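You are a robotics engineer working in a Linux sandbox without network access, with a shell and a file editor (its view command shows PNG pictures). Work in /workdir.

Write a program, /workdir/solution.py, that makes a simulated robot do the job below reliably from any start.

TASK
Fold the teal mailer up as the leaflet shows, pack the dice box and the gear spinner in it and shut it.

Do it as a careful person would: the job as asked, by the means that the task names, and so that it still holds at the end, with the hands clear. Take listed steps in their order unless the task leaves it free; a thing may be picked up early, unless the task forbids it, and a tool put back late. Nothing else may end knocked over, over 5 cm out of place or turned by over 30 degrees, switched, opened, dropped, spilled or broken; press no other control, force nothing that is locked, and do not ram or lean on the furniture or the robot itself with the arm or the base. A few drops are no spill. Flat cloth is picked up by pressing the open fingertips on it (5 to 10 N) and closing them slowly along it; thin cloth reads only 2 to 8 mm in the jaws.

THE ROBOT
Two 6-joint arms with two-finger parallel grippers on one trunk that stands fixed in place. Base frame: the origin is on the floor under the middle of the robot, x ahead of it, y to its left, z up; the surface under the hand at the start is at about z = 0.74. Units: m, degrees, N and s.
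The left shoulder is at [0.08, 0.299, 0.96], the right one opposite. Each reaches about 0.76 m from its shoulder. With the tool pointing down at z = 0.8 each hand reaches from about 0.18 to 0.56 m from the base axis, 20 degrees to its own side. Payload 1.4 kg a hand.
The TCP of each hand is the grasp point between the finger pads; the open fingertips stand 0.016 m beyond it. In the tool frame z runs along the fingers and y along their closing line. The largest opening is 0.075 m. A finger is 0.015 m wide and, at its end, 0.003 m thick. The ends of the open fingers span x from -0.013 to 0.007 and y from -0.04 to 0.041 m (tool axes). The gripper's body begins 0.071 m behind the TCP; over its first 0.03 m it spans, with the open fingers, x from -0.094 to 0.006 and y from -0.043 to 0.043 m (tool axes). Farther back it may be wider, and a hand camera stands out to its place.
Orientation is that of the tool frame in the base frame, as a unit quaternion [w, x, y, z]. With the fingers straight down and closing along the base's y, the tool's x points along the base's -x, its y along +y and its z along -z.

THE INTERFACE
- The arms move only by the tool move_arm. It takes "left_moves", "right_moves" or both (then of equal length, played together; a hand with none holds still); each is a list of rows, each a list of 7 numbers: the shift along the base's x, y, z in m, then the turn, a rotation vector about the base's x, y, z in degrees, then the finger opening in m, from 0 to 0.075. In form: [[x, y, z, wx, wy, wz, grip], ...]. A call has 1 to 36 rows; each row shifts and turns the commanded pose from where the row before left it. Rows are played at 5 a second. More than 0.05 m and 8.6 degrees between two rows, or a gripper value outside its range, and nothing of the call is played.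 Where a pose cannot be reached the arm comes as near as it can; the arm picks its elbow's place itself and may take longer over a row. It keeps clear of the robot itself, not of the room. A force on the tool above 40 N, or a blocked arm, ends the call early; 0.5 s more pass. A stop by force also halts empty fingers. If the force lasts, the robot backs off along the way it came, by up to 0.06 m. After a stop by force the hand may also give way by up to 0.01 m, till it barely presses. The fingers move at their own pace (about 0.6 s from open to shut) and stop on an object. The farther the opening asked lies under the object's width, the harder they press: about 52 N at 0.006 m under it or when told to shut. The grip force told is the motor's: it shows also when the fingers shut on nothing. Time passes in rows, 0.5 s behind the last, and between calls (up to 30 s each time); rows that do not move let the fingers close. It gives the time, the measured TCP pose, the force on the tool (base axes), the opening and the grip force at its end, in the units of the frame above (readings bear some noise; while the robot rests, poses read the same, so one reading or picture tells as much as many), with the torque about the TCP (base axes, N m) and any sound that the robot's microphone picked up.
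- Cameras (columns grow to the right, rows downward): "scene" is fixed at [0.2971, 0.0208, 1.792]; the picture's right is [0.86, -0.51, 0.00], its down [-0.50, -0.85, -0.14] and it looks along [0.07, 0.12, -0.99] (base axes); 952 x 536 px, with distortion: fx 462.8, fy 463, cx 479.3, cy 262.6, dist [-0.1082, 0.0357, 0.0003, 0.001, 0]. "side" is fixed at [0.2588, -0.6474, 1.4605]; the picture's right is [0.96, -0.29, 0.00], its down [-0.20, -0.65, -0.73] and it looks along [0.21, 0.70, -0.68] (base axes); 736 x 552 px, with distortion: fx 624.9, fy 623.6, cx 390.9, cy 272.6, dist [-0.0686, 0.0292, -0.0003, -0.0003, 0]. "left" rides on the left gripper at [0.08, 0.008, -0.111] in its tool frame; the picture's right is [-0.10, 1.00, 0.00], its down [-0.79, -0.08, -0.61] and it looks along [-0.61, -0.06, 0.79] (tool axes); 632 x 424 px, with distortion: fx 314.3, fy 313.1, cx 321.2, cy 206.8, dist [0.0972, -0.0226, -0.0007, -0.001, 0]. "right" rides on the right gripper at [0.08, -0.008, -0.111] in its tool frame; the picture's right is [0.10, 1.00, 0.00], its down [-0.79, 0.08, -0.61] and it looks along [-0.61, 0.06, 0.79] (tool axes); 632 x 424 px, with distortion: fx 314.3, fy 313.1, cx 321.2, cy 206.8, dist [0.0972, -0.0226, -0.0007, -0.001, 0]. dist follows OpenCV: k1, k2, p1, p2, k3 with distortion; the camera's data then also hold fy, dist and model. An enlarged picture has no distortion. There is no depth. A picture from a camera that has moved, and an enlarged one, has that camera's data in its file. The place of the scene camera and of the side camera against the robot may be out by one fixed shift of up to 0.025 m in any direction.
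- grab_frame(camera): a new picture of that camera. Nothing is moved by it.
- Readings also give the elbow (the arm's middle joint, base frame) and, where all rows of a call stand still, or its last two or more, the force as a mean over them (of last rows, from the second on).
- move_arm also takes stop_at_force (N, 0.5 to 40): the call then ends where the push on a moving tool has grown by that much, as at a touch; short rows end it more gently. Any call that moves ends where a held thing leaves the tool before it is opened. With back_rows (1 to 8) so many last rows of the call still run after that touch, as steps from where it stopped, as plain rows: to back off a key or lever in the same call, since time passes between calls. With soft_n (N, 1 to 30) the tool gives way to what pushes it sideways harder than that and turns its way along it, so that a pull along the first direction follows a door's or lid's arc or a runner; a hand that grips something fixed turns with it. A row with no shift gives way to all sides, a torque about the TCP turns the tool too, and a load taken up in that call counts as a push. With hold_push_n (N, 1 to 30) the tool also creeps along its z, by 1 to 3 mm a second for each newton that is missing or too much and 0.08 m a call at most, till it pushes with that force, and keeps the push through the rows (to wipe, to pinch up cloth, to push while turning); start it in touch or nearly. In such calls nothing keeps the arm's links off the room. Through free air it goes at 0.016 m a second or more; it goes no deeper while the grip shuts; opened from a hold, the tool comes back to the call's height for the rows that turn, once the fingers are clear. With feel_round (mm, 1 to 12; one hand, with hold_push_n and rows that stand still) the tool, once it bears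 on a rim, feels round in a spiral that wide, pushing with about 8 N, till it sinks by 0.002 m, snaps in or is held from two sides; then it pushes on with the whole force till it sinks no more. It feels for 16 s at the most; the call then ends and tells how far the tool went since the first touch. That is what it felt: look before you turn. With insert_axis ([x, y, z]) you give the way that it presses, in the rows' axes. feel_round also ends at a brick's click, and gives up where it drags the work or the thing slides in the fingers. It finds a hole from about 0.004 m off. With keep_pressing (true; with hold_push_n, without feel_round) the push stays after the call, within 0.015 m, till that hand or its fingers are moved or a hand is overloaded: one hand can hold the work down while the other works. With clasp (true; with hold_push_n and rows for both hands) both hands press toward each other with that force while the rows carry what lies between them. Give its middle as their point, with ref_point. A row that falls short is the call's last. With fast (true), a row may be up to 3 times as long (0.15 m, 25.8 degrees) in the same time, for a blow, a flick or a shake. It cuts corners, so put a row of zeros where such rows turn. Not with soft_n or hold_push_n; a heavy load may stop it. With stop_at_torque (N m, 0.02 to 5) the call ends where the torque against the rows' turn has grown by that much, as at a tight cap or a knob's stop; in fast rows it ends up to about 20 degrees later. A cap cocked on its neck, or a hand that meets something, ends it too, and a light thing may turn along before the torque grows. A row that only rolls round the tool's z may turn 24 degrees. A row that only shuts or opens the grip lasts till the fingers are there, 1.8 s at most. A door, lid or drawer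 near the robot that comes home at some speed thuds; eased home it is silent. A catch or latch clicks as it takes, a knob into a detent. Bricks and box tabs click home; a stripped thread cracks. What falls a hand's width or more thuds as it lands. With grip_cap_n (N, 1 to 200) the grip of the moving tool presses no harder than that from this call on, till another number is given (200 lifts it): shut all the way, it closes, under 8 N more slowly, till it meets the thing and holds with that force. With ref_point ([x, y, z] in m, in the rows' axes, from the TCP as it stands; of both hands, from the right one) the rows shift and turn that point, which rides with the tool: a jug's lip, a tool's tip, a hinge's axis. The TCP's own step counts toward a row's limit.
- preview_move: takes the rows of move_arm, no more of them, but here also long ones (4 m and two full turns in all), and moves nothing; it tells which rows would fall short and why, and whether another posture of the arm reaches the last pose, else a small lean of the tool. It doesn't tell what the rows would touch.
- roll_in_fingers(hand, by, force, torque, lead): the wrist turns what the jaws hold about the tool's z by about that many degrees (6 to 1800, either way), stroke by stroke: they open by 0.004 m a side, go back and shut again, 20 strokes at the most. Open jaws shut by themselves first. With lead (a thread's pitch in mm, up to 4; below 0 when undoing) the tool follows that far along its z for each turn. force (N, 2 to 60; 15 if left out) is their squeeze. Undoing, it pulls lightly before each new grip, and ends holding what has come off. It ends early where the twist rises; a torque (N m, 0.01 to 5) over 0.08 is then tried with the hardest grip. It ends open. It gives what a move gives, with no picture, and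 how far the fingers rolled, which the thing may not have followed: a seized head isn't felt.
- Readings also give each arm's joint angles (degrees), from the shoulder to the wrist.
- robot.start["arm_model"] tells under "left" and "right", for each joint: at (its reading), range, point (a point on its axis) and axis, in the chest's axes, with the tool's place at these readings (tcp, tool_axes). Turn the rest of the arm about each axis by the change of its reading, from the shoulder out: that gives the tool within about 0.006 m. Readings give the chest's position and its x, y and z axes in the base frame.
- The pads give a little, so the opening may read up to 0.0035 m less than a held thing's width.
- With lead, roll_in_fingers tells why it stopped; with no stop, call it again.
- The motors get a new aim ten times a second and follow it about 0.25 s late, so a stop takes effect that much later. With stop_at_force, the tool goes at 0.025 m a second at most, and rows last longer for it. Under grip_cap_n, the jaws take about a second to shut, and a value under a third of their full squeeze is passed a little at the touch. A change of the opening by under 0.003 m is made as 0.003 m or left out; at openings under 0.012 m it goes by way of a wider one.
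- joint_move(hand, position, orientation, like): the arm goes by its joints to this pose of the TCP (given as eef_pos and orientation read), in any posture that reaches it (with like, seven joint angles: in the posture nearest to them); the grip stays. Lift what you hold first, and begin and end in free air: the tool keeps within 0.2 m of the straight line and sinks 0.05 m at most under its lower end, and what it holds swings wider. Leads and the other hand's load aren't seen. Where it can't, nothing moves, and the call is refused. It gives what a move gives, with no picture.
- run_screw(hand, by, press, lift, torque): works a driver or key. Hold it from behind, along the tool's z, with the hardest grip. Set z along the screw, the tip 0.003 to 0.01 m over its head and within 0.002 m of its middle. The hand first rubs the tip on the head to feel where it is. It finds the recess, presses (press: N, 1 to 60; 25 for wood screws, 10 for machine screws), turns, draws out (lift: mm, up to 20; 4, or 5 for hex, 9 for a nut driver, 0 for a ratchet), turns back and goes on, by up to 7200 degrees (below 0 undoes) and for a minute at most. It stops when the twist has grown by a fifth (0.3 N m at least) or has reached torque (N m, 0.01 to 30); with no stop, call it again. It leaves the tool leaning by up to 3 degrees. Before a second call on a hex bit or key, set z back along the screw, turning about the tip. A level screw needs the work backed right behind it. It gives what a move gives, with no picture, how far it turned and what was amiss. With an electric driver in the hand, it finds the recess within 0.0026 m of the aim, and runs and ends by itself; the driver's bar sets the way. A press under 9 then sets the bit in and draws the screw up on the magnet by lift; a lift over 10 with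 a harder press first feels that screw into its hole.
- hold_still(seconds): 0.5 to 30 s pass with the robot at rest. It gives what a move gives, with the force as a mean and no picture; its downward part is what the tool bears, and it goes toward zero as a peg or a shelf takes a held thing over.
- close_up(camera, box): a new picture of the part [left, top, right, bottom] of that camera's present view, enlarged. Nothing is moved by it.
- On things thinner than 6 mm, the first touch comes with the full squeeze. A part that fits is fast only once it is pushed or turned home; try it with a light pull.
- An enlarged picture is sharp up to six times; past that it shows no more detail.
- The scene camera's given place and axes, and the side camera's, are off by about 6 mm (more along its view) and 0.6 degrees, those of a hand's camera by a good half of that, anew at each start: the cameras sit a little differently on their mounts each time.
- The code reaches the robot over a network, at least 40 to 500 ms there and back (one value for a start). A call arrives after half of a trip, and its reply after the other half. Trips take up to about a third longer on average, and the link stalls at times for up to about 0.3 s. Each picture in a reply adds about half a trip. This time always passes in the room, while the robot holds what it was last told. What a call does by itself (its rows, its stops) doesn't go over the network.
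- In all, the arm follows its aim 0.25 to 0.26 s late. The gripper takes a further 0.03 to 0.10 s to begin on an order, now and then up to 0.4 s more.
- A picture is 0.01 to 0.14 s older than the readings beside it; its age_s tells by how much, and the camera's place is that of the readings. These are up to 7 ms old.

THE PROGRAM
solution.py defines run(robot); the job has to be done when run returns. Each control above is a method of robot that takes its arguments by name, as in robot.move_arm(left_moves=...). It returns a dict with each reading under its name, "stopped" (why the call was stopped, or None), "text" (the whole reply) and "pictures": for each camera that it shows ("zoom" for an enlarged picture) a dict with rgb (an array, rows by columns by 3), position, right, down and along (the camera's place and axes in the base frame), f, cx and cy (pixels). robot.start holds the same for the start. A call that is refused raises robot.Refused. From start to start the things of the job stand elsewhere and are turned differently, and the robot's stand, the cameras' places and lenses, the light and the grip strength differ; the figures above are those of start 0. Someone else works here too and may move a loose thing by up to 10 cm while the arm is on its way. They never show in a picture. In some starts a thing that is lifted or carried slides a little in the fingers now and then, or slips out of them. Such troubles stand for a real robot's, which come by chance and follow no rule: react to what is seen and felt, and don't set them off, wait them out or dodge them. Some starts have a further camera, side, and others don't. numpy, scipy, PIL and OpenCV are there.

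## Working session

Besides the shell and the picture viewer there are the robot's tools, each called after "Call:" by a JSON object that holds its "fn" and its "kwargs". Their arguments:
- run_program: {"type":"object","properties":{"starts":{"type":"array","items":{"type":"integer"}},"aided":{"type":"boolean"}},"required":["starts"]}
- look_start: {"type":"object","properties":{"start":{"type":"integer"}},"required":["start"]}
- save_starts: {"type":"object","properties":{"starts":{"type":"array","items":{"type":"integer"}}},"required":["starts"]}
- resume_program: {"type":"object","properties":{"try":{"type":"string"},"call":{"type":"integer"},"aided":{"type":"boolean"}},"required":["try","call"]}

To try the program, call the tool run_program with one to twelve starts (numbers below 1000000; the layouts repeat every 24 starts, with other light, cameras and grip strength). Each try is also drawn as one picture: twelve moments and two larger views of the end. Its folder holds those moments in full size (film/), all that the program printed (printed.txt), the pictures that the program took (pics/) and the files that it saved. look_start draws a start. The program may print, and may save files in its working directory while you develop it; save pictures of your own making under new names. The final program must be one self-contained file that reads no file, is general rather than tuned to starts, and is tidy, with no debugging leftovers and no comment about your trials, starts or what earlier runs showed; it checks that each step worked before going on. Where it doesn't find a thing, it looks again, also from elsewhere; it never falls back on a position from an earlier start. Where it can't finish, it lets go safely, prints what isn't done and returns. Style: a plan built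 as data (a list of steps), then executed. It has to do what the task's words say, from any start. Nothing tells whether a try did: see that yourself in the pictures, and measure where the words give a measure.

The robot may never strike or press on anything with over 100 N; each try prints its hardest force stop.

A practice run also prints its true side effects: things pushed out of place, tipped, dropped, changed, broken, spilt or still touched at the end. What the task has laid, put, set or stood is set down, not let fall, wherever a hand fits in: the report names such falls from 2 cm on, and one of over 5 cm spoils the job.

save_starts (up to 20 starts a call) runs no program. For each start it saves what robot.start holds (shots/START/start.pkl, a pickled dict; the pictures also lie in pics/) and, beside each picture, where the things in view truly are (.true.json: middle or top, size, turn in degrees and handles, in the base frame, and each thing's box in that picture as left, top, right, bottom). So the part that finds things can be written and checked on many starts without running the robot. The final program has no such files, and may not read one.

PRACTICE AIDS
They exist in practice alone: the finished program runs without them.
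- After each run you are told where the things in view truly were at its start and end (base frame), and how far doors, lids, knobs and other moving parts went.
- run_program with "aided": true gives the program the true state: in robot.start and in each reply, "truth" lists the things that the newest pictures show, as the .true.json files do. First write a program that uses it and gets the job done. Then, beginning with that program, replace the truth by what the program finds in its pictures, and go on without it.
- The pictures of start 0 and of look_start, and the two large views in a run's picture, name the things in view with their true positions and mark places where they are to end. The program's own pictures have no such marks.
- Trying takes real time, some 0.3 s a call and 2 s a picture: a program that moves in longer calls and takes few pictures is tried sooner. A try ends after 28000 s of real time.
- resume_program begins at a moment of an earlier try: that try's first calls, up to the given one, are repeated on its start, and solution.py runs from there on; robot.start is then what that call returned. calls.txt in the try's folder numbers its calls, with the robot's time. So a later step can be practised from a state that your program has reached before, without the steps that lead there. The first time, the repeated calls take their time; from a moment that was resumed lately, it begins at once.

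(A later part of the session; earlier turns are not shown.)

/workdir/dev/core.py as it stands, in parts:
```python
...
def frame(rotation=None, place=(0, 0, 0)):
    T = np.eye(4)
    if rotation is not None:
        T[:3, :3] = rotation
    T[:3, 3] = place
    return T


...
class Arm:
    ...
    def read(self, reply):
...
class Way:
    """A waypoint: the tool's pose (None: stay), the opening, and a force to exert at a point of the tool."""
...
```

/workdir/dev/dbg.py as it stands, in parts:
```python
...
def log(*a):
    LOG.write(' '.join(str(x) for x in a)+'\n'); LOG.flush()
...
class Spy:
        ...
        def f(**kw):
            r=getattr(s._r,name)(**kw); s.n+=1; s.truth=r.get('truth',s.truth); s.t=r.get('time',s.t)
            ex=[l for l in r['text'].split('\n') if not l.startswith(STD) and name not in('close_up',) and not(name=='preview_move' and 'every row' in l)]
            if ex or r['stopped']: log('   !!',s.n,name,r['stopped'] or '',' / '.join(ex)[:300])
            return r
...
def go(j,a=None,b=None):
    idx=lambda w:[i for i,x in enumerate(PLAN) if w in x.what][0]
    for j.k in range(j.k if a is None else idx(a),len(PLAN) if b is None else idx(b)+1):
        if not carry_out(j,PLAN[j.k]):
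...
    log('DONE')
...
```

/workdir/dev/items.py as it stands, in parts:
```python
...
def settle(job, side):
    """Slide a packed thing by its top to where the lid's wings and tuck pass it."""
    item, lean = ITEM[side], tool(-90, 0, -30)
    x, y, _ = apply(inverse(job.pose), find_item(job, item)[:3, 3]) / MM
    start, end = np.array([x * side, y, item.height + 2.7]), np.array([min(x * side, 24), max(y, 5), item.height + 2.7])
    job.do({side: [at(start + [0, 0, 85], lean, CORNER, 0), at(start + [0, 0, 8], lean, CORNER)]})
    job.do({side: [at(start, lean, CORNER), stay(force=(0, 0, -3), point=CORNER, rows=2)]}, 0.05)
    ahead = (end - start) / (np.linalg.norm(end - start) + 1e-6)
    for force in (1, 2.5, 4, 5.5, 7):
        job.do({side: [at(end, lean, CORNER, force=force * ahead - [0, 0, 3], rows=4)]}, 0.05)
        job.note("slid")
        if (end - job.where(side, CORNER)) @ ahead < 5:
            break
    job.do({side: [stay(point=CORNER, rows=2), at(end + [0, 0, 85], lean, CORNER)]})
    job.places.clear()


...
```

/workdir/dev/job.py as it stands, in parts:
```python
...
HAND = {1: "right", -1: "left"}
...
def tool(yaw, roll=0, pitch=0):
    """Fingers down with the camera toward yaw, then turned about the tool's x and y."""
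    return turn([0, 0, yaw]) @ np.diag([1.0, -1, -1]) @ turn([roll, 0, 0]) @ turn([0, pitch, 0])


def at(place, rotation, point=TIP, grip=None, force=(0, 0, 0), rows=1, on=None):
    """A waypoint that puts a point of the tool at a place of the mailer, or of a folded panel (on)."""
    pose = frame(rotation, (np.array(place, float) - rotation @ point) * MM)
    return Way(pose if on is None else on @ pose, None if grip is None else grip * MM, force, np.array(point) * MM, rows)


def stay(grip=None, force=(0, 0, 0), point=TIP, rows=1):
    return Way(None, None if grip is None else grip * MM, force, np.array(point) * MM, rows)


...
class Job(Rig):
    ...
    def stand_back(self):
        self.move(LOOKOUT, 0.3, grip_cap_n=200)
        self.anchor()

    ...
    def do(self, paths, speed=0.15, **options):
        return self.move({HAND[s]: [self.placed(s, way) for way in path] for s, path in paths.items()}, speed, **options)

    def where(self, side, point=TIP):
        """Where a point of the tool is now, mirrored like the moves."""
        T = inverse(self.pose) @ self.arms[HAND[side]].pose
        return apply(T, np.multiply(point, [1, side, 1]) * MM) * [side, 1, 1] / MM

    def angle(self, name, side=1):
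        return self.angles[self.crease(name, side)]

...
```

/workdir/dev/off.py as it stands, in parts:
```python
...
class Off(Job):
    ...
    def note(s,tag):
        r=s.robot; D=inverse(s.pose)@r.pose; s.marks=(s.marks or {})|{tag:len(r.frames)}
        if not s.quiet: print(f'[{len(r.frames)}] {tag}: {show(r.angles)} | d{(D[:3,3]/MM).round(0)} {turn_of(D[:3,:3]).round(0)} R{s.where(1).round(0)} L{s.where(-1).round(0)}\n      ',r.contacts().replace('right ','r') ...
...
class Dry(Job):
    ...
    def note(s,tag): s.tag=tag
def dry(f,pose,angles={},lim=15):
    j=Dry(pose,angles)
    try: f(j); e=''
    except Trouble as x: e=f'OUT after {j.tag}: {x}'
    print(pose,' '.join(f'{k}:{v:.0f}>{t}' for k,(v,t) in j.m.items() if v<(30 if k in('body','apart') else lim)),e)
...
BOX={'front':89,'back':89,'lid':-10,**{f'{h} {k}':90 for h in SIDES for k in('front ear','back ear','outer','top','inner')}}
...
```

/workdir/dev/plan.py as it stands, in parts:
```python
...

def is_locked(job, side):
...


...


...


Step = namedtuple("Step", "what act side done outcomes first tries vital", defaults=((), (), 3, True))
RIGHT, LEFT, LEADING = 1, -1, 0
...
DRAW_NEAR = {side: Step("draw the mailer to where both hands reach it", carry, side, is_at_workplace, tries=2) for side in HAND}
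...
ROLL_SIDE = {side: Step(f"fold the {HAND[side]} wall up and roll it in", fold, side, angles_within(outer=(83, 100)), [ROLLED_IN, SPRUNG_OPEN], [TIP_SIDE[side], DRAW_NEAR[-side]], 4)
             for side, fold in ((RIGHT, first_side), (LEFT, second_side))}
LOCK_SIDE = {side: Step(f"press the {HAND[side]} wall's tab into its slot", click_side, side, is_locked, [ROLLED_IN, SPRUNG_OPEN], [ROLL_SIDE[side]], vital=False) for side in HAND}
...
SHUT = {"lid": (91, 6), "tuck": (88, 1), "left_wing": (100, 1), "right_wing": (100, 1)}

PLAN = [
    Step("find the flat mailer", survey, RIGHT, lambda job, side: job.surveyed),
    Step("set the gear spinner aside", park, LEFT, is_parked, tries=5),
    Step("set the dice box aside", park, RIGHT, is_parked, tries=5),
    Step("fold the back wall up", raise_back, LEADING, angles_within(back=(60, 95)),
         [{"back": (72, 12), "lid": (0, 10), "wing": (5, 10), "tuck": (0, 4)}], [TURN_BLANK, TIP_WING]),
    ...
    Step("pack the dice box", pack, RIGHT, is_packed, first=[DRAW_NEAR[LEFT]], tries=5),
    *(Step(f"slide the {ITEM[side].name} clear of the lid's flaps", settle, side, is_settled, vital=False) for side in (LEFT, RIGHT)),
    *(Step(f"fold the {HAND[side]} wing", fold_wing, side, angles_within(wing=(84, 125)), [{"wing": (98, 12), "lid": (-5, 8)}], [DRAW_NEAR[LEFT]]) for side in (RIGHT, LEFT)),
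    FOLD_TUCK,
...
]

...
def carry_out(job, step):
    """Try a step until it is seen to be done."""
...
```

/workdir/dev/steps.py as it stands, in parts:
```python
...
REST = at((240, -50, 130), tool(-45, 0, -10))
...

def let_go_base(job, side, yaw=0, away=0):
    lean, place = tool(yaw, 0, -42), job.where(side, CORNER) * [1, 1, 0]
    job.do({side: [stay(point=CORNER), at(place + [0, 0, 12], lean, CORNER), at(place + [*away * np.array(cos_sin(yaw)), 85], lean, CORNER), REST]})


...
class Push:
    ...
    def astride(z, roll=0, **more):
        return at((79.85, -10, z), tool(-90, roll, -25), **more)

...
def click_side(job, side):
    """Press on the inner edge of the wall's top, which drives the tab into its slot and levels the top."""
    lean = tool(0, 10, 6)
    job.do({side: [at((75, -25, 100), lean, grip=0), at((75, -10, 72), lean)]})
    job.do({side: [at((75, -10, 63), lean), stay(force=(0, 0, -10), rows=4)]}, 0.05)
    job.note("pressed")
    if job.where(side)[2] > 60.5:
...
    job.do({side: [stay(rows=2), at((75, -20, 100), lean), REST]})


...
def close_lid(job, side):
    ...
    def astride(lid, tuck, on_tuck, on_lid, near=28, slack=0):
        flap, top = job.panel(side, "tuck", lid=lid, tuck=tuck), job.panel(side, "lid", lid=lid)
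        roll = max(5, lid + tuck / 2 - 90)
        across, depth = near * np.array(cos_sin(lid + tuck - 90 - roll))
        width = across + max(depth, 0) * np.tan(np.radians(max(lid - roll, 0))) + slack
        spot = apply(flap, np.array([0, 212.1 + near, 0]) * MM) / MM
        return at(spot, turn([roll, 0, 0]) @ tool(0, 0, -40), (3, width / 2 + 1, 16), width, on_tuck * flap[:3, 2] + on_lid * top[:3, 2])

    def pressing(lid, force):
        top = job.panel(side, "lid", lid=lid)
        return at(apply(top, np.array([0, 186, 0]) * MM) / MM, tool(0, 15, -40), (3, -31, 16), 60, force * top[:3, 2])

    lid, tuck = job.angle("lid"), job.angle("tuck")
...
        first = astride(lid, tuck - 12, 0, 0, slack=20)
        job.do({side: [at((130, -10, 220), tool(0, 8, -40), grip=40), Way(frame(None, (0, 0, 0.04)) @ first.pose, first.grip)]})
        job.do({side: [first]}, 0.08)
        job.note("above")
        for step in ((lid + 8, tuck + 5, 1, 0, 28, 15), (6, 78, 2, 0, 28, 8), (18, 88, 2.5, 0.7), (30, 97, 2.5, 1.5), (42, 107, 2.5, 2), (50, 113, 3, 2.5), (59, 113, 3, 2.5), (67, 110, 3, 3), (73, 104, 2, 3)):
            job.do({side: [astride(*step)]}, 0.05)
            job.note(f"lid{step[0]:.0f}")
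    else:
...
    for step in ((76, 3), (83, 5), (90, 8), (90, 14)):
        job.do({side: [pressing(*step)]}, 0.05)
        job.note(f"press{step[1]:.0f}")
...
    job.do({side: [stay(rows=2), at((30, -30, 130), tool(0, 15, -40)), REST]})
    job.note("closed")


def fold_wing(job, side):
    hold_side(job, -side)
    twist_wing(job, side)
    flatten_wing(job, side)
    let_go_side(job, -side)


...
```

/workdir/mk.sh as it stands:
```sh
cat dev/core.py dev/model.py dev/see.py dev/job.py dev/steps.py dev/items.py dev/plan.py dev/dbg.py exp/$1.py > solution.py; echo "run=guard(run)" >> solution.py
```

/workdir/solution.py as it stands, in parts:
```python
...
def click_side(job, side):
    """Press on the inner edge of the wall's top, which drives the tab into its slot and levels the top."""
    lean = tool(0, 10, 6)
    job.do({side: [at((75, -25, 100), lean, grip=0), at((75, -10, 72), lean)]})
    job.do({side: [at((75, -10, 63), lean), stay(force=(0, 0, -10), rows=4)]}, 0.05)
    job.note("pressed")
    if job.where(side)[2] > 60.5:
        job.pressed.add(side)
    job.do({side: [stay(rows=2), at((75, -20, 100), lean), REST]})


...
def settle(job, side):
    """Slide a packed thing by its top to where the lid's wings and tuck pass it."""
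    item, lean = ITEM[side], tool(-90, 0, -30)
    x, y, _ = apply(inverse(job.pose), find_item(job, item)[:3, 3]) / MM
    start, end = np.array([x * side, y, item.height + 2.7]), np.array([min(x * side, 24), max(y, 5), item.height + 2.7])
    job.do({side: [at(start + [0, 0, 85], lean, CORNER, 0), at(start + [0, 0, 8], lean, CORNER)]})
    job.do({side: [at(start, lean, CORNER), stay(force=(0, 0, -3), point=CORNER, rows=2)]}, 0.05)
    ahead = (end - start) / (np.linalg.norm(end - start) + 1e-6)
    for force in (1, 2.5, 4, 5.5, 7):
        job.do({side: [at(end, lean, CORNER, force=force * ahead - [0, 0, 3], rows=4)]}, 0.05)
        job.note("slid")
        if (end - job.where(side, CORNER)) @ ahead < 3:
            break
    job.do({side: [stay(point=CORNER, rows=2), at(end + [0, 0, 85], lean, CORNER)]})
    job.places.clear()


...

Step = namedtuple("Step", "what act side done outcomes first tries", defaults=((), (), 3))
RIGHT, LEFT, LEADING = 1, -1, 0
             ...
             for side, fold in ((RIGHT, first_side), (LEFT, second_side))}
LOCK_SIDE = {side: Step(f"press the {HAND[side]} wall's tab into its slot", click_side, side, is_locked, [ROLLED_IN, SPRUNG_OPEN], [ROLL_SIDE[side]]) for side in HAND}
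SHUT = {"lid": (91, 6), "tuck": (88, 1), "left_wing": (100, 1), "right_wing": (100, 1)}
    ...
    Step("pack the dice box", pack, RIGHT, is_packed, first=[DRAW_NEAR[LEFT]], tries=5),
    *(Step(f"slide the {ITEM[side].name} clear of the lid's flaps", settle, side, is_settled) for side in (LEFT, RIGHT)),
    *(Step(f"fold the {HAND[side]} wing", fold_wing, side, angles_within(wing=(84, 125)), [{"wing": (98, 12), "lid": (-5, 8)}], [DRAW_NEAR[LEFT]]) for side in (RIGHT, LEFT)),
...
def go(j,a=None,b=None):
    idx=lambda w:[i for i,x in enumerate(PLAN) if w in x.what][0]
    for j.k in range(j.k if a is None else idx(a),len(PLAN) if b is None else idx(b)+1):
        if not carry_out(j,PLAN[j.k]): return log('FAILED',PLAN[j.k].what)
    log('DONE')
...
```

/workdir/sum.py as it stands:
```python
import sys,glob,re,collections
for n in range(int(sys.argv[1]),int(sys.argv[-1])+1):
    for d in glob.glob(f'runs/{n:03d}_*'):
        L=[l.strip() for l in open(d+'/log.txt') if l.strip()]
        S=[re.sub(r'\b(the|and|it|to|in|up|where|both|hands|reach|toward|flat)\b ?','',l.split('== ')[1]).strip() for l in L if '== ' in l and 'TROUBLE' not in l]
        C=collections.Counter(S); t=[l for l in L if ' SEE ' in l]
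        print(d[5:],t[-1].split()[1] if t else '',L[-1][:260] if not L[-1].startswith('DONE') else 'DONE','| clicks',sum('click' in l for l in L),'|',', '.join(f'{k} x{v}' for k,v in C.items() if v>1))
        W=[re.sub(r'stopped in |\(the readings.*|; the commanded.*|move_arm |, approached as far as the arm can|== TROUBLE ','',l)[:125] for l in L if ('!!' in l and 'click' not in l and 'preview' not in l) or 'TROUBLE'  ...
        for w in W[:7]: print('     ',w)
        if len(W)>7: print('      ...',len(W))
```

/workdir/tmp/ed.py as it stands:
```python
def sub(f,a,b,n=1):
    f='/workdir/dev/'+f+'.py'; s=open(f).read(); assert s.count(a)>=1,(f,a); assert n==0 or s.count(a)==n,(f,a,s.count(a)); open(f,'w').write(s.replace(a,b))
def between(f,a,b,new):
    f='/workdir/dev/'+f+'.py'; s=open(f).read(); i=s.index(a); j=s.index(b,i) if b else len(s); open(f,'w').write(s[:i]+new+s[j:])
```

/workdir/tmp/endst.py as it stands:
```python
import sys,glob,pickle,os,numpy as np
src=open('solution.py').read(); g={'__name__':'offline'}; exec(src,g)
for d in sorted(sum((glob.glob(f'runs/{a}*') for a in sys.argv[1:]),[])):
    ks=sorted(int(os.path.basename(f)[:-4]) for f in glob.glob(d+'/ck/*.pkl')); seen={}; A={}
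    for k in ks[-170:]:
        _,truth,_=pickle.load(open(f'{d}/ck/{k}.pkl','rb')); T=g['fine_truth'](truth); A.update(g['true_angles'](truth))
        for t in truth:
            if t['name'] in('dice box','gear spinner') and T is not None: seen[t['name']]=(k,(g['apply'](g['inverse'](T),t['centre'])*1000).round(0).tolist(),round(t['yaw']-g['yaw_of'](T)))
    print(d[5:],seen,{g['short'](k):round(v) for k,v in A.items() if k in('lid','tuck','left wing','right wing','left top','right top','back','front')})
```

```bash
cd /workdir && cat > tmp/e1.py <<'E'
exec(open('tmp/ed.py').read())
sub('items','@ ahead < 3:','@ ahead < 5:')
between('steps','    lid, tuck = job.angle("lid"), job.angle("tuck")\n    first','def fold_wing','''    lid, tuck = job.angle("lid"), job.angle("tuck")
    if lid < 70:
        first = astride(lid, tuck - 12, 0, 0, slack=20)
        job.do({side: [at((130, -10, 220), tool(0, 8, -40), grip=40), Way(frame(None, (0, 0, 0.04)) @ first.pose, first.grip)]})
        job.do({side: [first]}, 0.08)
        job.note("above")
        for step in ((lid + 8, tuck + 5, 1, 0, 28, 15), (6, 78, 2, 0, 28, 8), (18, 88, 2.5, 0.7), (30, 97, 2.5, 1.5), (42, 107, 2.5, 2), (50, 113, 3, 2.5), (59, 113, 3, 2.5), (67, 110, 3, 3), (73, 104, 2, 3)):
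            job.do({side: [astride(*step)]}, 0.05)
            job.note(f"lid{step[0]:.0f}")
    else:
        job.do({side: [at((30, -30, 130), tool(0, 15, -40), grip=60), pressing(65, 0)]})
    for step in ((76, 3), (83, 5), (90, 8), (90, 14)):
        job.do({side: [pressing(*step)]}, 0.05)
        job.note(f"press{step[1]:.0f}")
    if job.where(side)[2] < 69:
        job.pressed.add("lid")
    job.do({side: [stay(rows=2), at((30, -30, 130), tool(0, 15, -40)), REST]})
    job.note("closed")


''')
sub('steps','job.pressed.add(side)','job.pressed.add(HAND[side])')
between('plan','def is_locked','Step = namedtuple','''def is_locked(job, side):
    """The fingertip has borne on the wall's top, and each tab has been heard to click."""
    return HAND[side] in job.pressed and job.clicks >= len(job.pressed) and job.angle("outer", side) > 83


def is_lid_ready(job, side):
    return job.angle("lid") > 70 or job.angle("lid") < 10 and 50 < job.angle("tuck") < 100


def is_shut(job, side):
    return "lid" in job.pressed and job.angle("lid") > 82


''')
sub('plan','"what act side done outcomes first tries", defaults=((), (), 3))','"what act side done outcomes first tries vital", defaults=((), (), 3, True))')
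sub('plan','[ROLL_SIDE[side]]) for','[ROLL_SIDE[side]], vital=False) for')
sub('plan','settle, side, is_settled)','settle, side, is_settled, vital=False)')
sub('plan','''SHUT = {''','''FOLD_TUCK = Step("fold the tuck flap", fold_tuck, LEFT, is_lid_ready, [{"tuck": (62, 10), "lid": (-15, 10)}], [DRAW_NEAR[LEFT]])
SHUT = {''')
between('plan','    Step("fold the tuck flap"',']\n\n\ndef let_go','''    FOLD_TUCK,
    Step("shut the lid", shut, LEFT, is_shut, [SHUT, {"lid": (47, 12), "tuck": (62, 8)}], [FOLD_TUCK, DRAW_NEAR[LEFT]], 4),
''')
sub('dbg',"if not carry_out(j,PLAN[j.k]): return log('FAILED',PLAN[j.k].what)","""if not carry_out(j,PLAN[j.k]):
            if PLAN[j.k].vital: return log('FAILED',PLAN[j.k].what)
            log('== TROUBLE not done:',PLAN[j.k].what)""")
E
python3 tmp/e1.py; cat > tmp/d3.py <<'E'
exec(open('/workdir/dev/off.py').read())
Dry.anchor=lambda s:None
def clamp(job,side,way,t=0): job.do({side:[way,stay(0)]})
def go(f,side,pose,angles={}):
    print(f.__name__,end=' '); dry(lambda j:(j.stand_back(),j.m.clear(),f(j,side),j.stand_back()),pose,angles,8)
for lid in (20,35,47,60):
  for P in ((.417,0,-90),(.425,.02,-86)): go(fold_tuck,-1,P,{**BOX,'lid':lid,'tuck':62})
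E
python3 tmp/d3.py 2>&1 | cut -c1-200; sh mk.sh g1
```

```text
fold_tuck (0.417, 0, -90) body:12>0 l3:2>side held OUT after side held: the left hand cannot reach [0.33  0.142 0.932]
fold_tuck (0.425, 0.02, -86) body:25>0 l3:2>side held OUT after side held: the left hand cannot reach [0.331 0.151 0.932]
fold_tuck (0.417, 0, -90) body:12>0 l3:5>side held OUT after side held: the left hand cannot reach [0.322 0.166 0.935]
fold_tuck (0.425, 0.02, -86) body:25>0 l3:6>side held OUT after side held: the left hand cannot reach [0.323 0.172 0.935]
fold_tuck (0.417, 0, -90) body:12>0 l3:1>side held OUT after side held: the left hand cannot reach [0.319 0.171 0.923]
fold_tuck (0.425, 0.02, -86) body:25>0 l3:1>side held OUT after side held: the left hand cannot reach [0.32  0.177 0.923]
fold_tuck (0.417, 0, -90) body:12>0 l3:0>side held OUT after side held: the left hand cannot reach [0.321 0.179 0.919]
fold_tuck (0.425, 0.02, -86) body:25>0 l3:1>side held OUT after side held: the left hand cannot reach [0.322 0.185 0.919]
```

Call:
{"fn": "run_program", "kwargs": {"starts": [7,8,9,10,11,12], "aided": true}}

```text
start 7: the program ran to its end; ended at 1098 s after 578 calls; force stops 1, the hardest at 40 N; side effects: none; picture: runs/062_start7/film.png
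truly, at the start (base frame, m): teal mailer middle [0.334, 0.163, 0.741], turned -91.0 degrees; dice box middle [0.385, -0.165, 0.749], turned 68.0 degrees; teal mailer inside top [0.338, 0.163, 0.743], turned -91.0 degrees; gear spinner middle [0.331, 0.441, 0.748], turned 15.0 degrees; teal mailer right front ear middle [0.251, 0.062, 0.741], turned to -0.0 degrees (shut 90.0, open 0.0); teal mailer right wall top middle [0.331, 0.015, 0.741], turned to -0.0 degrees (shut 90.0, open 0.0); teal mailer right outer wall middle [0.332, 0.049, 0.741], turned to -0.0 degrees (shut 90.0, open 0.0); teal mailer right inner wall middle [0.331, -0.018, 0.741], turned to -0.0 degrees (shut 90.0, open 0.0); teal mailer left front ear middle [0.255, 0.267, 0.741], turned to -0.0 degrees (shut 90.0, open 0.0); teal mailer front wall middle [0.252, 0.165, 0.741], turned to 0.0 degrees (shut 90.0, open 0.0); teal mailer left wall top middle [0.337, 0.311, 0.741], turned to -0.0 degrees (shut 90.0, open 0.0); teal mailer left outer wall middle [0.336, 0.277, 0.741], turned to -0.0 degrees (shut 90.0, open 0.0); teal mailer right back ear middle [0.413, 0.059, 0.741], turned to 0.0 degrees (shut 90.0, open 0.0); teal mailer left inner wall middle [0.337, 0.344, 0.741], turned to -0.0 degrees (shut 90.0, open 0.0); teal mailer back wall middle [0.416, 0.162, 0.741], turned to -0.0 degrees (shut 90.0, open 0.0); teal mailer left back ear middle [0.416, 0.264, 0.741], turned to 0.0 degrees (shut 90.0, open 0.0)
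truly, at the end (base frame, m): teal mailer middle [0.411, 0.002, 0.741], turned -96.0 degrees; dice box middle [0.407, -0.029, 0.752], turned -16.0 degrees; teal mailer inside top [0.415, 0.001, 0.743], turned -96.0 degrees; gear spinner middle [0.421, 0.021, 0.751], turned -59.0 degrees; teal mailer right wall top middle [0.404, -0.078, 0.803], turned to 82.8 degrees (shut 90.0, open 0.0); teal mailer left wall top middle [0.419, 0.082, 0.802], turned to 93.3 degrees (shut 90.0, open 0.0); teal mailer right outer wall middle [0.403, -0.081, 0.772], turned to 89.6 degrees (shut 90.0, open 0.0); teal mailer right front ear middle [0.375, -0.075, 0.771], turned to 89.5 degrees (shut 90.0, open 0.0); teal mailer left front ear middle [0.39, 0.084, 0.771], turned to 89.4 degrees (shut 90.0, open 0.0); teal mailer right inner wall middle [0.404, -0.074, 0.774], turned to 96.5 degrees (shut 90.0, open 0.0); teal mailer right lid wing middle [0.406, -0.066, 0.778], turned to 100.3 degrees (shut 90.0, open 0.0); teal mailer left outer wall middle [0.419, 0.085, 0.772], turned to 89.6 degrees (shut 90.0, open 0.0); teal mailer right back ear middle [0.432, -0.081, 0.77], turned to 89.5 degrees (shut 90.0, open 0.0); teal mailer left inner wall middle [0.419, 0.078, 0.772], turned to 86.0 degrees (shut 90.0, open 0.0); teal mailer left lid wing middle [0.419, 0.069, 0.778], turned to 100.3 degrees (shut 90.0, open 0.0); teal mailer left back ear middle [0.447, 0.079, 0.77], turned to 89.5 degrees (shut 90.0, open 0.0)
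truly, parts that move: teal mailer right front ear turns from 90 (shut) to 0 (open) degrees: -0 at the start, -10.7 to 165.4 on the way, 89.5 at the end; teal mailer right wall top turns from 90 (shut) to 0 (open) degrees: -0 at the start, -0.5 to 91.7 on the way, 82.8 at the end; teal mailer right outer wall turns from 90 (shut) to 0 (open) degrees: -0 at the start, -0.1 to 101.9 on the way, 89.6 at the end; teal mailer right inner wall turns from 90 (shut) to 0 (open) degrees: -0 at the start, -0.2 to 103.1 on the way, 96.5 at the end; teal mailer left front ear turns from 90 (shut) to 0 (open) degrees: -0 at the start, -10.7 to 165.2 on the way, 89.4 at the end; teal mailer front wall turns from 90 (shut) to 0 (open) degrees: 0 at the start, 0 to 140 on the way, 89.3 at the end; teal mailer left wall top turns from 90 (shut) to 0 (open) degrees: -0 at the start, -0.6 to 98.3 on the way, 93.3 at the end; teal mailer left outer wall turns from 90 (shut) to 0 (open) degrees: -0 at the start, -0.1 to 91 on the way, 89.6 at the end

start 8: the program ran to its end; ended at 1184 s after 526 calls; force stops 1, the hardest at 40 N; side effects: none; picture: runs/062_start8/film.png
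truly, at the start (base frame, m): teal mailer middle [0.357, 0.067, 0.741], turned -69.0 degrees; dice box middle [0.428, -0.211, 0.749], turned 52.0 degrees; teal mailer inside top [0.36, 0.068, 0.743], turned -69.0 degrees; gear spinner middle [0.301, 0.348, 0.748], turned 7.0 degrees; teal mailer left inner wall middle [0.293, 0.236, 0.741], turned to -0.0 degrees (shut 90.0, open 0.0); teal mailer left wall top middle [0.304, 0.205, 0.741], turned to -0.0 degrees (shut 90.0, open 0.0); teal mailer left outer wall middle [0.316, 0.173, 0.741], turned to -0.0 degrees (shut 90.0, open 0.0); teal mailer left back ear middle [0.396, 0.191, 0.741], turned to 0.0 degrees (shut 90.0, open 0.0); teal mailer left front ear middle [0.245, 0.134, 0.741], turned to -0.0 degrees (shut 90.0, open 0.0); teal mailer right front ear middle [0.318, -0.058, 0.741], turned to -0.0 degrees (shut 90.0, open 0.0); teal mailer front wall middle [0.28, 0.038, 0.741], turned to 0.0 degrees (shut 90.0, open 0.0); teal mailer left lid wing middle [0.475, 0.213, 0.741], turned to 0.0 degrees (shut 90.0, open 0.0); teal mailer right outer wall middle [0.397, -0.04, 0.741], turned to -0.0 degrees (shut 90.0, open 0.0); teal mailer back wall middle [0.434, 0.096, 0.741], turned to -0.0 degrees (shut 90.0, open 0.0); teal mailer right wall top middle [0.409, -0.071, 0.741], turned to -0.0 degrees (shut 90.0, open 0.0); teal mailer right inner wall middle [0.421, -0.102, 0.741], turned to -0.0 degrees (shut 90.0, open 0.0)
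truly, at the end (base frame, m): teal mailer middle [0.432, -0.03, 0.741], turned -90.0 degrees; dice box middle [0.436, -0.055, 0.752], turned -2.0 degrees; teal mailer inside top [0.436, -0.03, 0.743], turned -90.0 degrees; gear spinner middle [0.437, -0.005, 0.751], turned -56.0 degrees; teal mailer right wall top middle [0.432, -0.11, 0.802], turned to 91.9 degrees (shut 90.0, open 0.0); teal mailer right front ear middle [0.403, -0.11, 0.771], turned to 90.0 degrees (shut 90.0, open 0.0); teal mailer right outer wall middle [0.432, -0.114, 0.772], turned to 89.6 degrees (shut 90.0, open 0.0); teal mailer left wall top middle [0.432, 0.05, 0.803], turned to 88.8 degrees (shut 90.0, open 0.0); teal mailer right lid wing middle [0.433, -0.098, 0.778], turned to 101.1 degrees (shut 90.0, open 0.0); teal mailer right inner wall middle [0.432, -0.107, 0.773], turned to 87.4 degrees (shut 90.0, open 0.0); teal mailer right back ear middle [0.46, -0.11, 0.77], turned to 90.1 degrees (shut 90.0, open 0.0); teal mailer left front ear middle [0.403, 0.05, 0.771], turned to 89.4 degrees (shut 90.0, open 0.0); teal mailer left outer wall middle [0.432, 0.053, 0.772], turned to 89.5 degrees (shut 90.0, open 0.0); teal mailer left inner wall middle [0.432, 0.046, 0.773], turned to 90.5 degrees (shut 90.0, open 0.0); teal mailer lid middle [0.432, -0.03, 0.8], turned to 91.5 degrees (shut 90.0, open 0.0); teal mailer left lid wing middle [0.433, 0.037, 0.778], turned to 101.0 degrees (shut 90.0, open 0.0)
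truly, parts that move: teal mailer left inner wall turns from 90 (shut) to 0 (open) degrees: -0 at the start, -0 to 107.2 on the way, 90.5 at the end; teal mailer left wall top turns from 90 (shut) to 0 (open) degrees: -0 at the start, -0 to 98.3 on the way, 88.8 at the end; teal mailer left outer wall turns from 90 (shut) to 0 (open) degrees: -0 at the start, -0.1 to 91 on the way, 89.5 at the end; teal mailer left back ear turns from 90 (shut) to 0 (open) degrees: 0 at the start, -5.1 to 165.7 on the way, 89.5 at the end; teal mailer left front ear turns from 90 (shut) to 0 (open) degrees: -0 at the start, -20.9 to 168 on the way, 89.4 at the end; teal mailer right front ear turns from 90 (shut) to 0 (open) degrees: -0 at the start, -20.9 to 165.5 on the way, 90 at the end; teal mailer front wall turns from 90 (shut) to 0 (open) degrees: 0 at the start, 0 to 143.9 on the way, 89.3 at the end; teal mailer left lid wing turns from 90 (shut) to 0 (open) degrees: 0 at the start, -0.8 to 172 on the way, 101 at the end

start 9: the program ran to its end; ended at 909 s after 513 calls; force stops 0; side effects: none; picture: runs/062_start9/film.png
truly, at the start (base frame, m): teal mailer middle [0.321, 0.06, 0.741], turned -52.0 degrees; dice box middle [0.41, -0.234, 0.749], turned 31.0 degrees; teal mailer inside top [0.325, 0.062, 0.743], turned -52.0 degrees; gear spinner middle [0.432, 0.424, 0.748], turned 50.0 degrees; teal mailer front wall middle [0.257, 0.01, 0.741], turned to 0.0 degrees (shut 90.0, open 0.0); teal mailer right front ear middle [0.321, -0.071, 0.741], turned to -0.0 degrees (shut 90.0, open 0.0); teal mailer right outer wall middle [0.391, -0.03, 0.741], turned to -0.0 degrees (shut 90.0, open 0.0); teal mailer right wall top middle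 [0.412, -0.057, 0.741], turned to -0.0 degrees (shut 90.0, open 0.0); teal mailer left front ear middle [0.195, 0.091, 0.741], turned to -0.0 degrees (shut 90.0, open 0.0); teal mailer right inner wall middle [0.432, -0.083, 0.741], turned to -0.0 degrees (shut 90.0, open 0.0); teal mailer left back ear middle [0.322, 0.19, 0.741], turned to 0.0 degrees (shut 90.0, open 0.0); teal mailer left outer wall middle [0.251, 0.15, 0.741], turned to -0.0 degrees (shut 90.0, open 0.0); teal mailer left wall top middle [0.231, 0.176, 0.741], turned to -0.0 degrees (shut 90.0, open 0.0); teal mailer left inner wall middle [0.21, 0.202, 0.741], turned to -0.0 degrees (shut 90.0, open 0.0); teal mailer right back ear middle [0.448, 0.028, 0.741], turned to 0.0 degrees (shut 90.0, open 0.0); teal mailer back wall middle [0.386, 0.11, 0.741], turned to -0.0 degrees (shut 90.0, open 0.0)
truly, at the end (base frame, m): teal mailer middle [0.419, -0.017, 0.741], turned -92.0 degrees; dice box middle [0.422, -0.042, 0.752], turned -3.0 degrees; teal mailer inside top [0.423, -0.017, 0.743], turned -92.0 degrees; gear spinner middle [0.424, 0.007, 0.751], turned 23.0 degrees; teal mailer right wall top middle [0.415, -0.097, 0.803], turned to 86.8 degrees (shut 90.0, open 0.0); teal mailer left wall top middle [0.422, 0.063, 0.802], turned to 93.1 degrees (shut 90.0, open 0.0); teal mailer right front ear middle [0.386, -0.096, 0.771], turned to 90.0 degrees (shut 90.0, open 0.0); teal mailer right outer wall middle [0.415, -0.101, 0.772], turned to 89.6 degrees (shut 90.0, open 0.0); teal mailer left front ear middle [0.393, 0.064, 0.771], turned to 89.4 degrees (shut 90.0, open 0.0); teal mailer left outer wall middle [0.422, 0.066, 0.772], turned to 89.6 degrees (shut 90.0, open 0.0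); teal mailer right inner wall middle [0.415, -0.094, 0.773], turned to 92.5 degrees (shut 90.0, open 0.0); teal mailer right lid wing middle [0.417, -0.085, 0.778], turned to 100.5 degrees (shut 90.0, open 0.0); teal mailer left inner wall middle [0.422, 0.059, 0.772], turned to 86.2 degrees (shut 90.0, open 0.0); teal mailer left lid wing middle [0.423, 0.051, 0.778], turned to 99.3 degrees (shut 90.0, open 0.0); teal mailer right back ear middle [0.443, -0.099, 0.77], turned to 89.5 degrees (shut 90.0, open 0.0); teal mailer left back ear middle [0.45, 0.062, 0.77], turned to 89.5 degrees (shut 90.0, open 0.0)
truly, parts that move: teal mailer front wall turns from 90 (shut) to 0 (open) degrees: 0 at the start, 0 to 142.7 on the way, 89.3 at the end; teal mailer right front ear turns from 90 (shut) to 0 (open) degrees: -0 at the start, -17.8 to 170.8 on the way, 90 at the end; teal mailer right outer wall turns from 90 (shut) to 0 (open) degrees: -0 at the start, -0.1 to 101.5 on the way, 89.6 at the end; teal mailer right wall top turns from 90 (shut) to 0 (open) degrees: -0 at the start, -0.4 to 95.1 on the way, 86.8 at the end; teal mailer left front ear turns from 90 (shut) to 0 (open) degrees: -0 at the start, -17.8 to 164.8 on the way, 89.4 at the end; teal mailer right inner wall turns from 90 (shut) to 0 (open) degrees: -0 at the start, -0.1 to 106.3 on the way, 92.5 at the end; teal mailer left back ear turns from 90 (shut) to 0 (open) degrees: 0 at the start, -4.6 to 165 on the way, 89.5 at the end; teal mailer left outer wall turns from 90 (shut) to 0 (open) degrees: -0 at the start, -0.1 to 90.4 on the way, 89.6 at the end

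start 10: the program ran to its end; ended at 1039 s after 543 calls; force stops 0; side effects: none; picture: runs/062_start10/film.png
truly, at the start (base frame, m): teal mailer middle [0.475, 0.115, 0.741], turned -91.0 degrees; dice box middle [0.457, -0.217, 0.749], turned -162.0 degrees; teal mailer inside top [0.479, 0.115, 0.743], turned -91.0 degrees; gear spinner middle [0.638, 0.357, 0.748], turned -172.0 degrees; teal mailer left inner wall middle [0.477, 0.296, 0.741], turned to -0.0 degrees (shut 90.0, open 0.0); teal mailer left wall top middle [0.477, 0.263, 0.741], turned to -0.0 degrees (shut 90.0, open 0.0); teal mailer left front ear middle [0.396, 0.219, 0.741], turned to -0.0 degrees (shut 90.0, open 0.0); teal mailer right inner wall middle [0.472, -0.066, 0.741], turned to -0.0 degrees (shut 90.0, open 0.0); teal mailer left outer wall middle [0.477, 0.229, 0.741], turned to -0.0 degrees (shut 90.0, open 0.0)
truly, at the end (base frame, m): teal mailer middle [0.428, 0.009, 0.741], turned -87.0 degrees; dice box middle [0.435, -0.019, 0.752], turned -176.0 degrees; teal mailer inside top [0.432, 0.009, 0.743], turned -87.0 degrees; gear spinner middle [0.431, 0.032, 0.751], turned 162.0 degrees; teal mailer left wall top middle [0.425, 0.089, 0.802], turned to 93.5 degrees (shut 90.0, open 0.0); teal mailer right wall top middle [0.432, -0.071, 0.803], turned to 84.5 degrees (shut 90.0, open 0.0); teal mailer left front ear middle [0.396, 0.087, 0.771], turned to 89.4 degrees (shut 90.0, open 0.0); teal mailer right front ear middle [0.403, -0.073, 0.771], turned to 89.4 degrees (shut 90.0, open 0.0); teal mailer left outer wall middle [0.425, 0.092, 0.772], turned to 89.6 degrees (shut 90.0, open 0.0); teal mailer right outer wall middle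 [0.432, -0.075, 0.772], turned to 89.6 degrees (shut 90.0, open 0.0); teal mailer left inner wall middle [0.425, 0.085, 0.772], turned to 85.9 degrees (shut 90.0, open 0.0); teal mailer left lid wing middle [0.427, 0.077, 0.778], turned to 100.1 degrees (shut 90.0, open 0.0); teal mailer right inner wall middle [0.432, -0.068, 0.773], turned to 94.8 degrees (shut 90.0, open 0.0); teal mailer right lid wing middle [0.433, -0.059, 0.778], turned to 99.9 degrees (shut 90.0, open 0.0); teal mailer left back ear middle [0.453, 0.09, 0.77], turned to 89.5 degrees (shut 90.0, open 0.0); teal mailer right back ear middle [0.46, -0.07, 0.77], turned to 89.5 degrees (shut 90.0, open 0.0)
truly, parts that move: teal mailer left inner wall turns from 90 (shut) to 0 (open) degrees: -0 at the start, -0 to 110.6 on the way, 85.9 at the end; teal mailer left wall top turns from 90 (shut) to 0 (open) degrees: -0 at the start, -1.4 to 98.3 on the way, 93.5 at the end; teal mailer left front ear turns from 90 (shut) to 0 (open) degrees: -0 at the start, -9.2 to 172 on the way, 89.4 at the end; teal mailer right inner wall turns from 90 (shut) to 0 (open) degrees: -0 at the start, -0 to 104.7 on the way, 94.8 at the end; teal mailer left outer wall turns from 90 (shut) to 0 (open) degrees: -0 at the start, -0.1 to 91 on the way, 89.6 at the end; teal mailer front wall turns from 90 (shut) to 0 (open) degrees: 0 at the start, 0 to 139.3 on the way, 89.3 at the end; teal mailer left back ear turns from 90 (shut) to 0 (open) degrees: 0 at the start, -0.3 to 162.4 on the way, 89.5 at the end; teal mailer right front ear turns from 90 (shut) to 0 (open) degrees: -0 at the start, -9.2 to 162.4 on the way, 89.4 at the end

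start 11: the program ran to its end; ended at 964 s after 580 calls; force stops 0; side effects: none; picture: runs/062_start11/film.png
truly, at the start (base frame, m): teal mailer middle [0.5, 0.029, 0.741], turned -3.0 degrees; dice box middle [0.413, -0.27, 0.749], turned -66.0 degrees; teal mailer inside top [0.5, 0.033, 0.743], turned -3.0 degrees; gear spinner middle [0.453, 0.357, 0.748], turned 97.0 degrees; teal mailer left inner wall middle [0.319, 0.039, 0.741], turned to -0.0 degrees (shut 90.0, open 0.0); teal mailer left back ear middle [0.402, 0.115, 0.741], turned to 0.0 degrees (shut 90.0, open 0.0); teal mailer left wall top middle [0.352, 0.037, 0.741], turned to -0.0 degrees (shut 90.0, open 0.0); teal mailer left outer wall middle [0.386, 0.035, 0.741], turned to -0.0 degrees (shut 90.0, open 0.0); teal mailer left lid wing middle [0.415, 0.196, 0.741], turned to 0.0 degrees (shut 90.0, open 0.0); teal mailer left front ear middle [0.393, -0.046, 0.741], turned to -0.0 degrees (shut 90.0, open 0.0); teal mailer back wall middle [0.505, 0.111, 0.741], turned to -0.0 degrees (shut 90.0, open 0.0); teal mailer front wall middle [0.495, -0.053, 0.741], turned to 0.0 degrees (shut 90.0, open 0.0); teal mailer lid middle [0.509, 0.191, 0.741], turned to -0.0 degrees (shut 90.0, open 0.0); teal mailer tuck flap middle [0.513, 0.268, 0.741], turned to -0.0 degrees (shut 90.0, open 0.0); teal mailer right back ear middle [0.607, 0.104, 0.741], turned to 0.0 degrees (shut 90.0, open 0.0); teal mailer right front ear middle [0.598, -0.057, 0.741], turned to -0.0 degrees (shut 90.0, open 0.0)
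truly, at the end (base frame, m): teal mailer middle [0.424, 0.0, 0.741], turned -81.0 degrees; dice box middle [0.423, -0.026, 0.752], turned 4.0 degrees; teal mailer inside top [0.428, 0.0, 0.743], turned -81.0 degrees; gear spinner middle [0.422, 0.027, 0.751], turned 72.0 degrees; teal mailer left wall top middle [0.412, 0.079, 0.802], turned to 93.3 degrees (shut 90.0, open 0.0); teal mailer right wall top middle [0.436, -0.08, 0.803], turned to 77.4 degrees (shut 90.0, open 0.0); teal mailer left lid wing middle [0.413, 0.067, 0.787], turned to 99.6 degrees (shut 90.0, open 0.0); teal mailer right front ear middle [0.407, -0.084, 0.771], turned to 89.5 degrees (shut 90.0, open 0.0); teal mailer right lid wing middle [0.434, -0.068, 0.787], turned to 100.4 degrees (shut 90.0, open 0.0); teal mailer left outer wall middle [0.411, 0.082, 0.772], turned to 89.6 degrees (shut 90.0, open 0.0); teal mailer left inner wall middle [0.413, 0.075, 0.772], turned to 86.0 degrees (shut 90.0, open 0.0); teal mailer right outer wall middle [0.437, -0.083, 0.772], turned to 89.7 degrees (shut 90.0, open 0.0); teal mailer right inner wall middle [0.436, -0.076, 0.774], turned to 101.8 degrees (shut 90.0, open 0.0); teal mailer left back ear middle [0.441, 0.083, 0.771], turned to 89.4 degrees (shut 90.0, open 0.0); teal mailer right back ear middle [0.465, -0.075, 0.771], turned to 89.5 degrees (shut 90.0, open 0.0); teal mailer lid middle [0.427, 0.0, 0.809], turned to 82.8 degrees (shut 90.0, open 0.0)
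truly, parts that move: teal mailer left inner wall turns from 90 (shut) to 0 (open) degrees: -0 at the start, -0.2 to 110.3 on the way, 86 at the end; teal mailer left back ear turns from 90 (shut) to 0 (open) degrees: 0 at the start, -0.8 to 151.5 on the way, 89.4 at the end; teal mailer left wall top turns from 90 (shut) to 0 (open) degrees: -0 at the start, -0 to 98.6 on the way, 93.3 at the end; teal mailer left outer wall turns from 90 (shut) to 0 (open) degrees: -0 at the start, -0.1 to 90.4 on the way, 89.6 at the end; teal mailer left lid wing turns from 90 (shut) to 0 (open) degrees: 0 at the start, 0 to 172 on the way, 99.6 at the end; teal mailer left front ear turns from 90 (shut) to 0 (open) degrees: -0 at the start, -3.1 to 163.1 on the way, 89.4 at the end; teal mailer back wall turns from 90 (shut) to 0 (open) degrees: -0 at the start, -0 to 134.8 on the way, 89.4 at the end; teal mailer front wall turns from 90 (shut) to 0 (open) degrees: 0 at the start, 0 to 136.1 on the way, 89.4 at the end

start 12: the program ran to its end; ended at 1001 s after 571 calls; force stops 1, the hardest at 40 N; side effects: none; picture: runs/062_start12/film.png
truly, at the start (base frame, m): teal mailer middle [0.489, -0.047, 0.741], turned -84.0 degrees; dice box middle [0.449, -0.359, 0.749], turned 0.0 degrees; teal mailer inside top [0.493, -0.046, 0.743], turned -84.0 degrees; gear spinner middle [0.61, 0.191, 0.748], turned -107.0 degrees; teal mailer left inner wall middle [0.469, 0.133, 0.741], turned to -0.0 degrees (shut 90.0, open 0.0); teal mailer left wall top middle [0.473, 0.1, 0.741], turned to -0.0 degrees (shut 90.0, open 0.0); teal mailer right inner wall middle [0.508, -0.227, 0.741], turned to -0.0 degrees (shut 90.0, open 0.0)
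truly, at the end (base frame, m): teal mailer middle [0.429, -0.001, 0.741], turned -92.0 degrees; dice box middle [0.434, -0.028, 0.752], turned 0.0 degrees; teal mailer inside top [0.433, -0.001, 0.743], turned -92.0 degrees; gear spinner middle [0.435, 0.021, 0.751], turned -113.0 degrees; teal mailer right wall top middle [0.425, -0.081, 0.803], turned to 82.6 degrees (shut 90.0, open 0.0); teal mailer left wall top middle [0.432, 0.079, 0.802], turned to 93.4 degrees (shut 90.0, open 0.0); teal mailer right front ear middle [0.396, -0.08, 0.771], turned to 89.5 degrees (shut 90.0, open 0.0); teal mailer left front ear middle [0.403, 0.08, 0.771], turned to 89.4 degrees (shut 90.0, open 0.0); teal mailer right outer wall middle [0.425, -0.085, 0.772], turned to 89.6 degrees (shut 90.0, open 0.0); teal mailer right inner wall middle [0.426, -0.078, 0.774], turned to 96.6 degrees (shut 90.0, open 0.0); teal mailer left outer wall middle [0.432, 0.082, 0.772], turned to 89.6 degrees (shut 90.0, open 0.0); teal mailer right lid wing middle [0.427, -0.069, 0.778], turned to 100.2 degrees (shut 90.0, open 0.0); teal mailer left inner wall middle [0.432, 0.075, 0.772], turned to 85.9 degrees (shut 90.0, open 0.0); teal mailer left lid wing middle [0.433, 0.067, 0.778], turned to 100.7 degrees (shut 90.0, open 0.0); teal mailer right back ear middle [0.454, -0.082, 0.77], turned to 89.5 degrees (shut 90.0, open 0.0); teal mailer left back ear middle [0.46, 0.078, 0.77], turned to 89.5 degrees (shut 90.0, open 0.0)
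truly, parts that move: teal mailer left inner wall turns from 90 (shut) to 0 (open) degrees: -0 at the start, -0 to 109.6 on the way, 85.9 at the end; teal mailer left wall top turns from 90 (shut) to 0 (open) degrees: -0 at the start, -0.8 to 98.4 on the way, 93.4 at the end; teal mailer right inner wall turns from 90 (shut) to 0 (open) degrees: -0 at the start, -0 to 106.1 on the way, 96.6 at the end; teal mailer right front ear turns from 90 (shut) to 0 (open) degrees: -0 at the start, -10.2 to 165.2 on the way, 89.5 at the end; teal mailer right wall top turns from 90 (shut) to 0 (open) degrees: -0 at the start, -1.4 to 90.6 on the way, 82.6 at the end; teal mailer right outer wall turns from 90 (shut) to 0 (open) degrees: -0 at the start, -0.1 to 102.1 on the way, 89.6 at the end; teal mailer left front ear turns from 90 (shut) to 0 (open) degrees: -0 at the start, -10.2 to 164.2 on the way, 89.4 at the end; teal mailer front wall turns from 90 (shut) to 0 (open) degrees: 0 at the start, 0 to 139.8 on the way, 89.3 at the end
```

```bash
cd /workdir; python3 sum.py 62; python3 tmp/endst.py 062 | sed "s/'//g; s/\.0//g"
```

```text
062_start7 1097s DONE | clicks 2 | turn mailer x5, draw mailer x2, tip right wall x2, fold right wall roll x2, tip left wall x2, slide dice box clear of lid's flaps x3
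      !! 309 row 10 (right hand): the force on the tool passed its limit at 40 N 
      [310] row 10 (right hand): the force on the tool passed its limit at 40 N 
      not done: slide the dice box clear of the lid's flaps
062_start11 964s DONE | clicks 2 | turn mailer x4, draw mailer x3, press right wall's tab into its slot x3, slide dice box clear of lid's flaps x3
      !! 323 row 1 (right hand): the held thing left the tool
      not done: slide the dice box clear of the lid's flaps
      !! 565 row 1 (left hand): the held thing left the tool
      !! 566 row 1 (left hand): the held thing left the tool
062_start9 908s DONE | clicks 2 | turn mailer x2, draw mailer x2, tip right wall x2
      !! 310 row 1 (right hand): the held thing left the tool
062_start10 1038s DONE | clicks 2 | turn mailer x4, draw mailer x2, tip right wall x2, tip left wall x2
      !! 207  right hand out of reach: row 12 (row 12: the arm would meet the other arm; short by 0.004 m and 4.0 degrees)
062_start12 1000s DONE | clicks 2 | turn mailer x4, draw mailer x2, tip right wall x3, fold right wall roll x2, tip left wall x2
      [100] 103s dice box moved 35.4 -0.7 grasp 181 -20:  | d0,0,0
      [103] 104s dice box moved 49.5 -4.3 grasp 180 -20:  | d0,0,0
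      !! 329 row 10 (right hand): the force on the tool passed its limit at 40 N 
      [330] row 10 (right hand): the force on the tool passed its limit at 40 N 
      [468] 806s dice box moved 25.8 -0.9 grasp 181 -30:  | d0,-2,0
062_start8 1181s DONE | clicks 2 | turn mailer x3, tip right wall x3
      !! 123 row 3 (right hand): the force on the tool passed its limit at 40 N 
      [123] row 3 (right hand): the force on the tool passed its limit at 40 N 
062_start10 {dice box: (543, [28, 5, 12], -89), gear spinner: (543, [-23, 4, 11], 249)} {rt: 84, lt: 94, front: 89, rw: 100, back: 91, lw: 100, lid: 92, tuck: 88}
062_start11 {dice box: (580, [25, -5, 12], 85), gear spinner: (580, [-27, 2, 11], 153)} {lw: 100, lt: 93, front: 89, lid: 83, tuck: 96, back: 89, rw: 100, rt: 77}
062_start12 {dice box: (571, [27, 6, 12], 92), gear spinner: (571, [-22, 5, 11], -21)} {lt: 93, lw: 101, front: 89, back: 91, lid: 92, tuck: 88, rw: 100, rt: 83}
062_start7 {dice box: (578, [31, -1, 12], 80), gear spinner: (578, [-20, 8, 11], 37)} {lt: 93, lw: 100, front: 89, lid: 92, back: 91, tuck: 88, rt: 83, rw: 100}
062_start8 {dice box: (526, [25, 4, 12], 88), gear spinner: (526, [-25, 5, 11], 34)} {rw: 101, lw: 101, rt: 92, tuck: 88, lt: 89, lid: 92, front: 89, back: 91}
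062_start9 {dice box: (513, [25, 4, 12], 89), gear spinner: (513, [-24, 4, 11], 115)} {rt: 87, lt: 93, front: 89, rw: 100, back: 91, lw: 99, lid: 92, tuck: 88}
```

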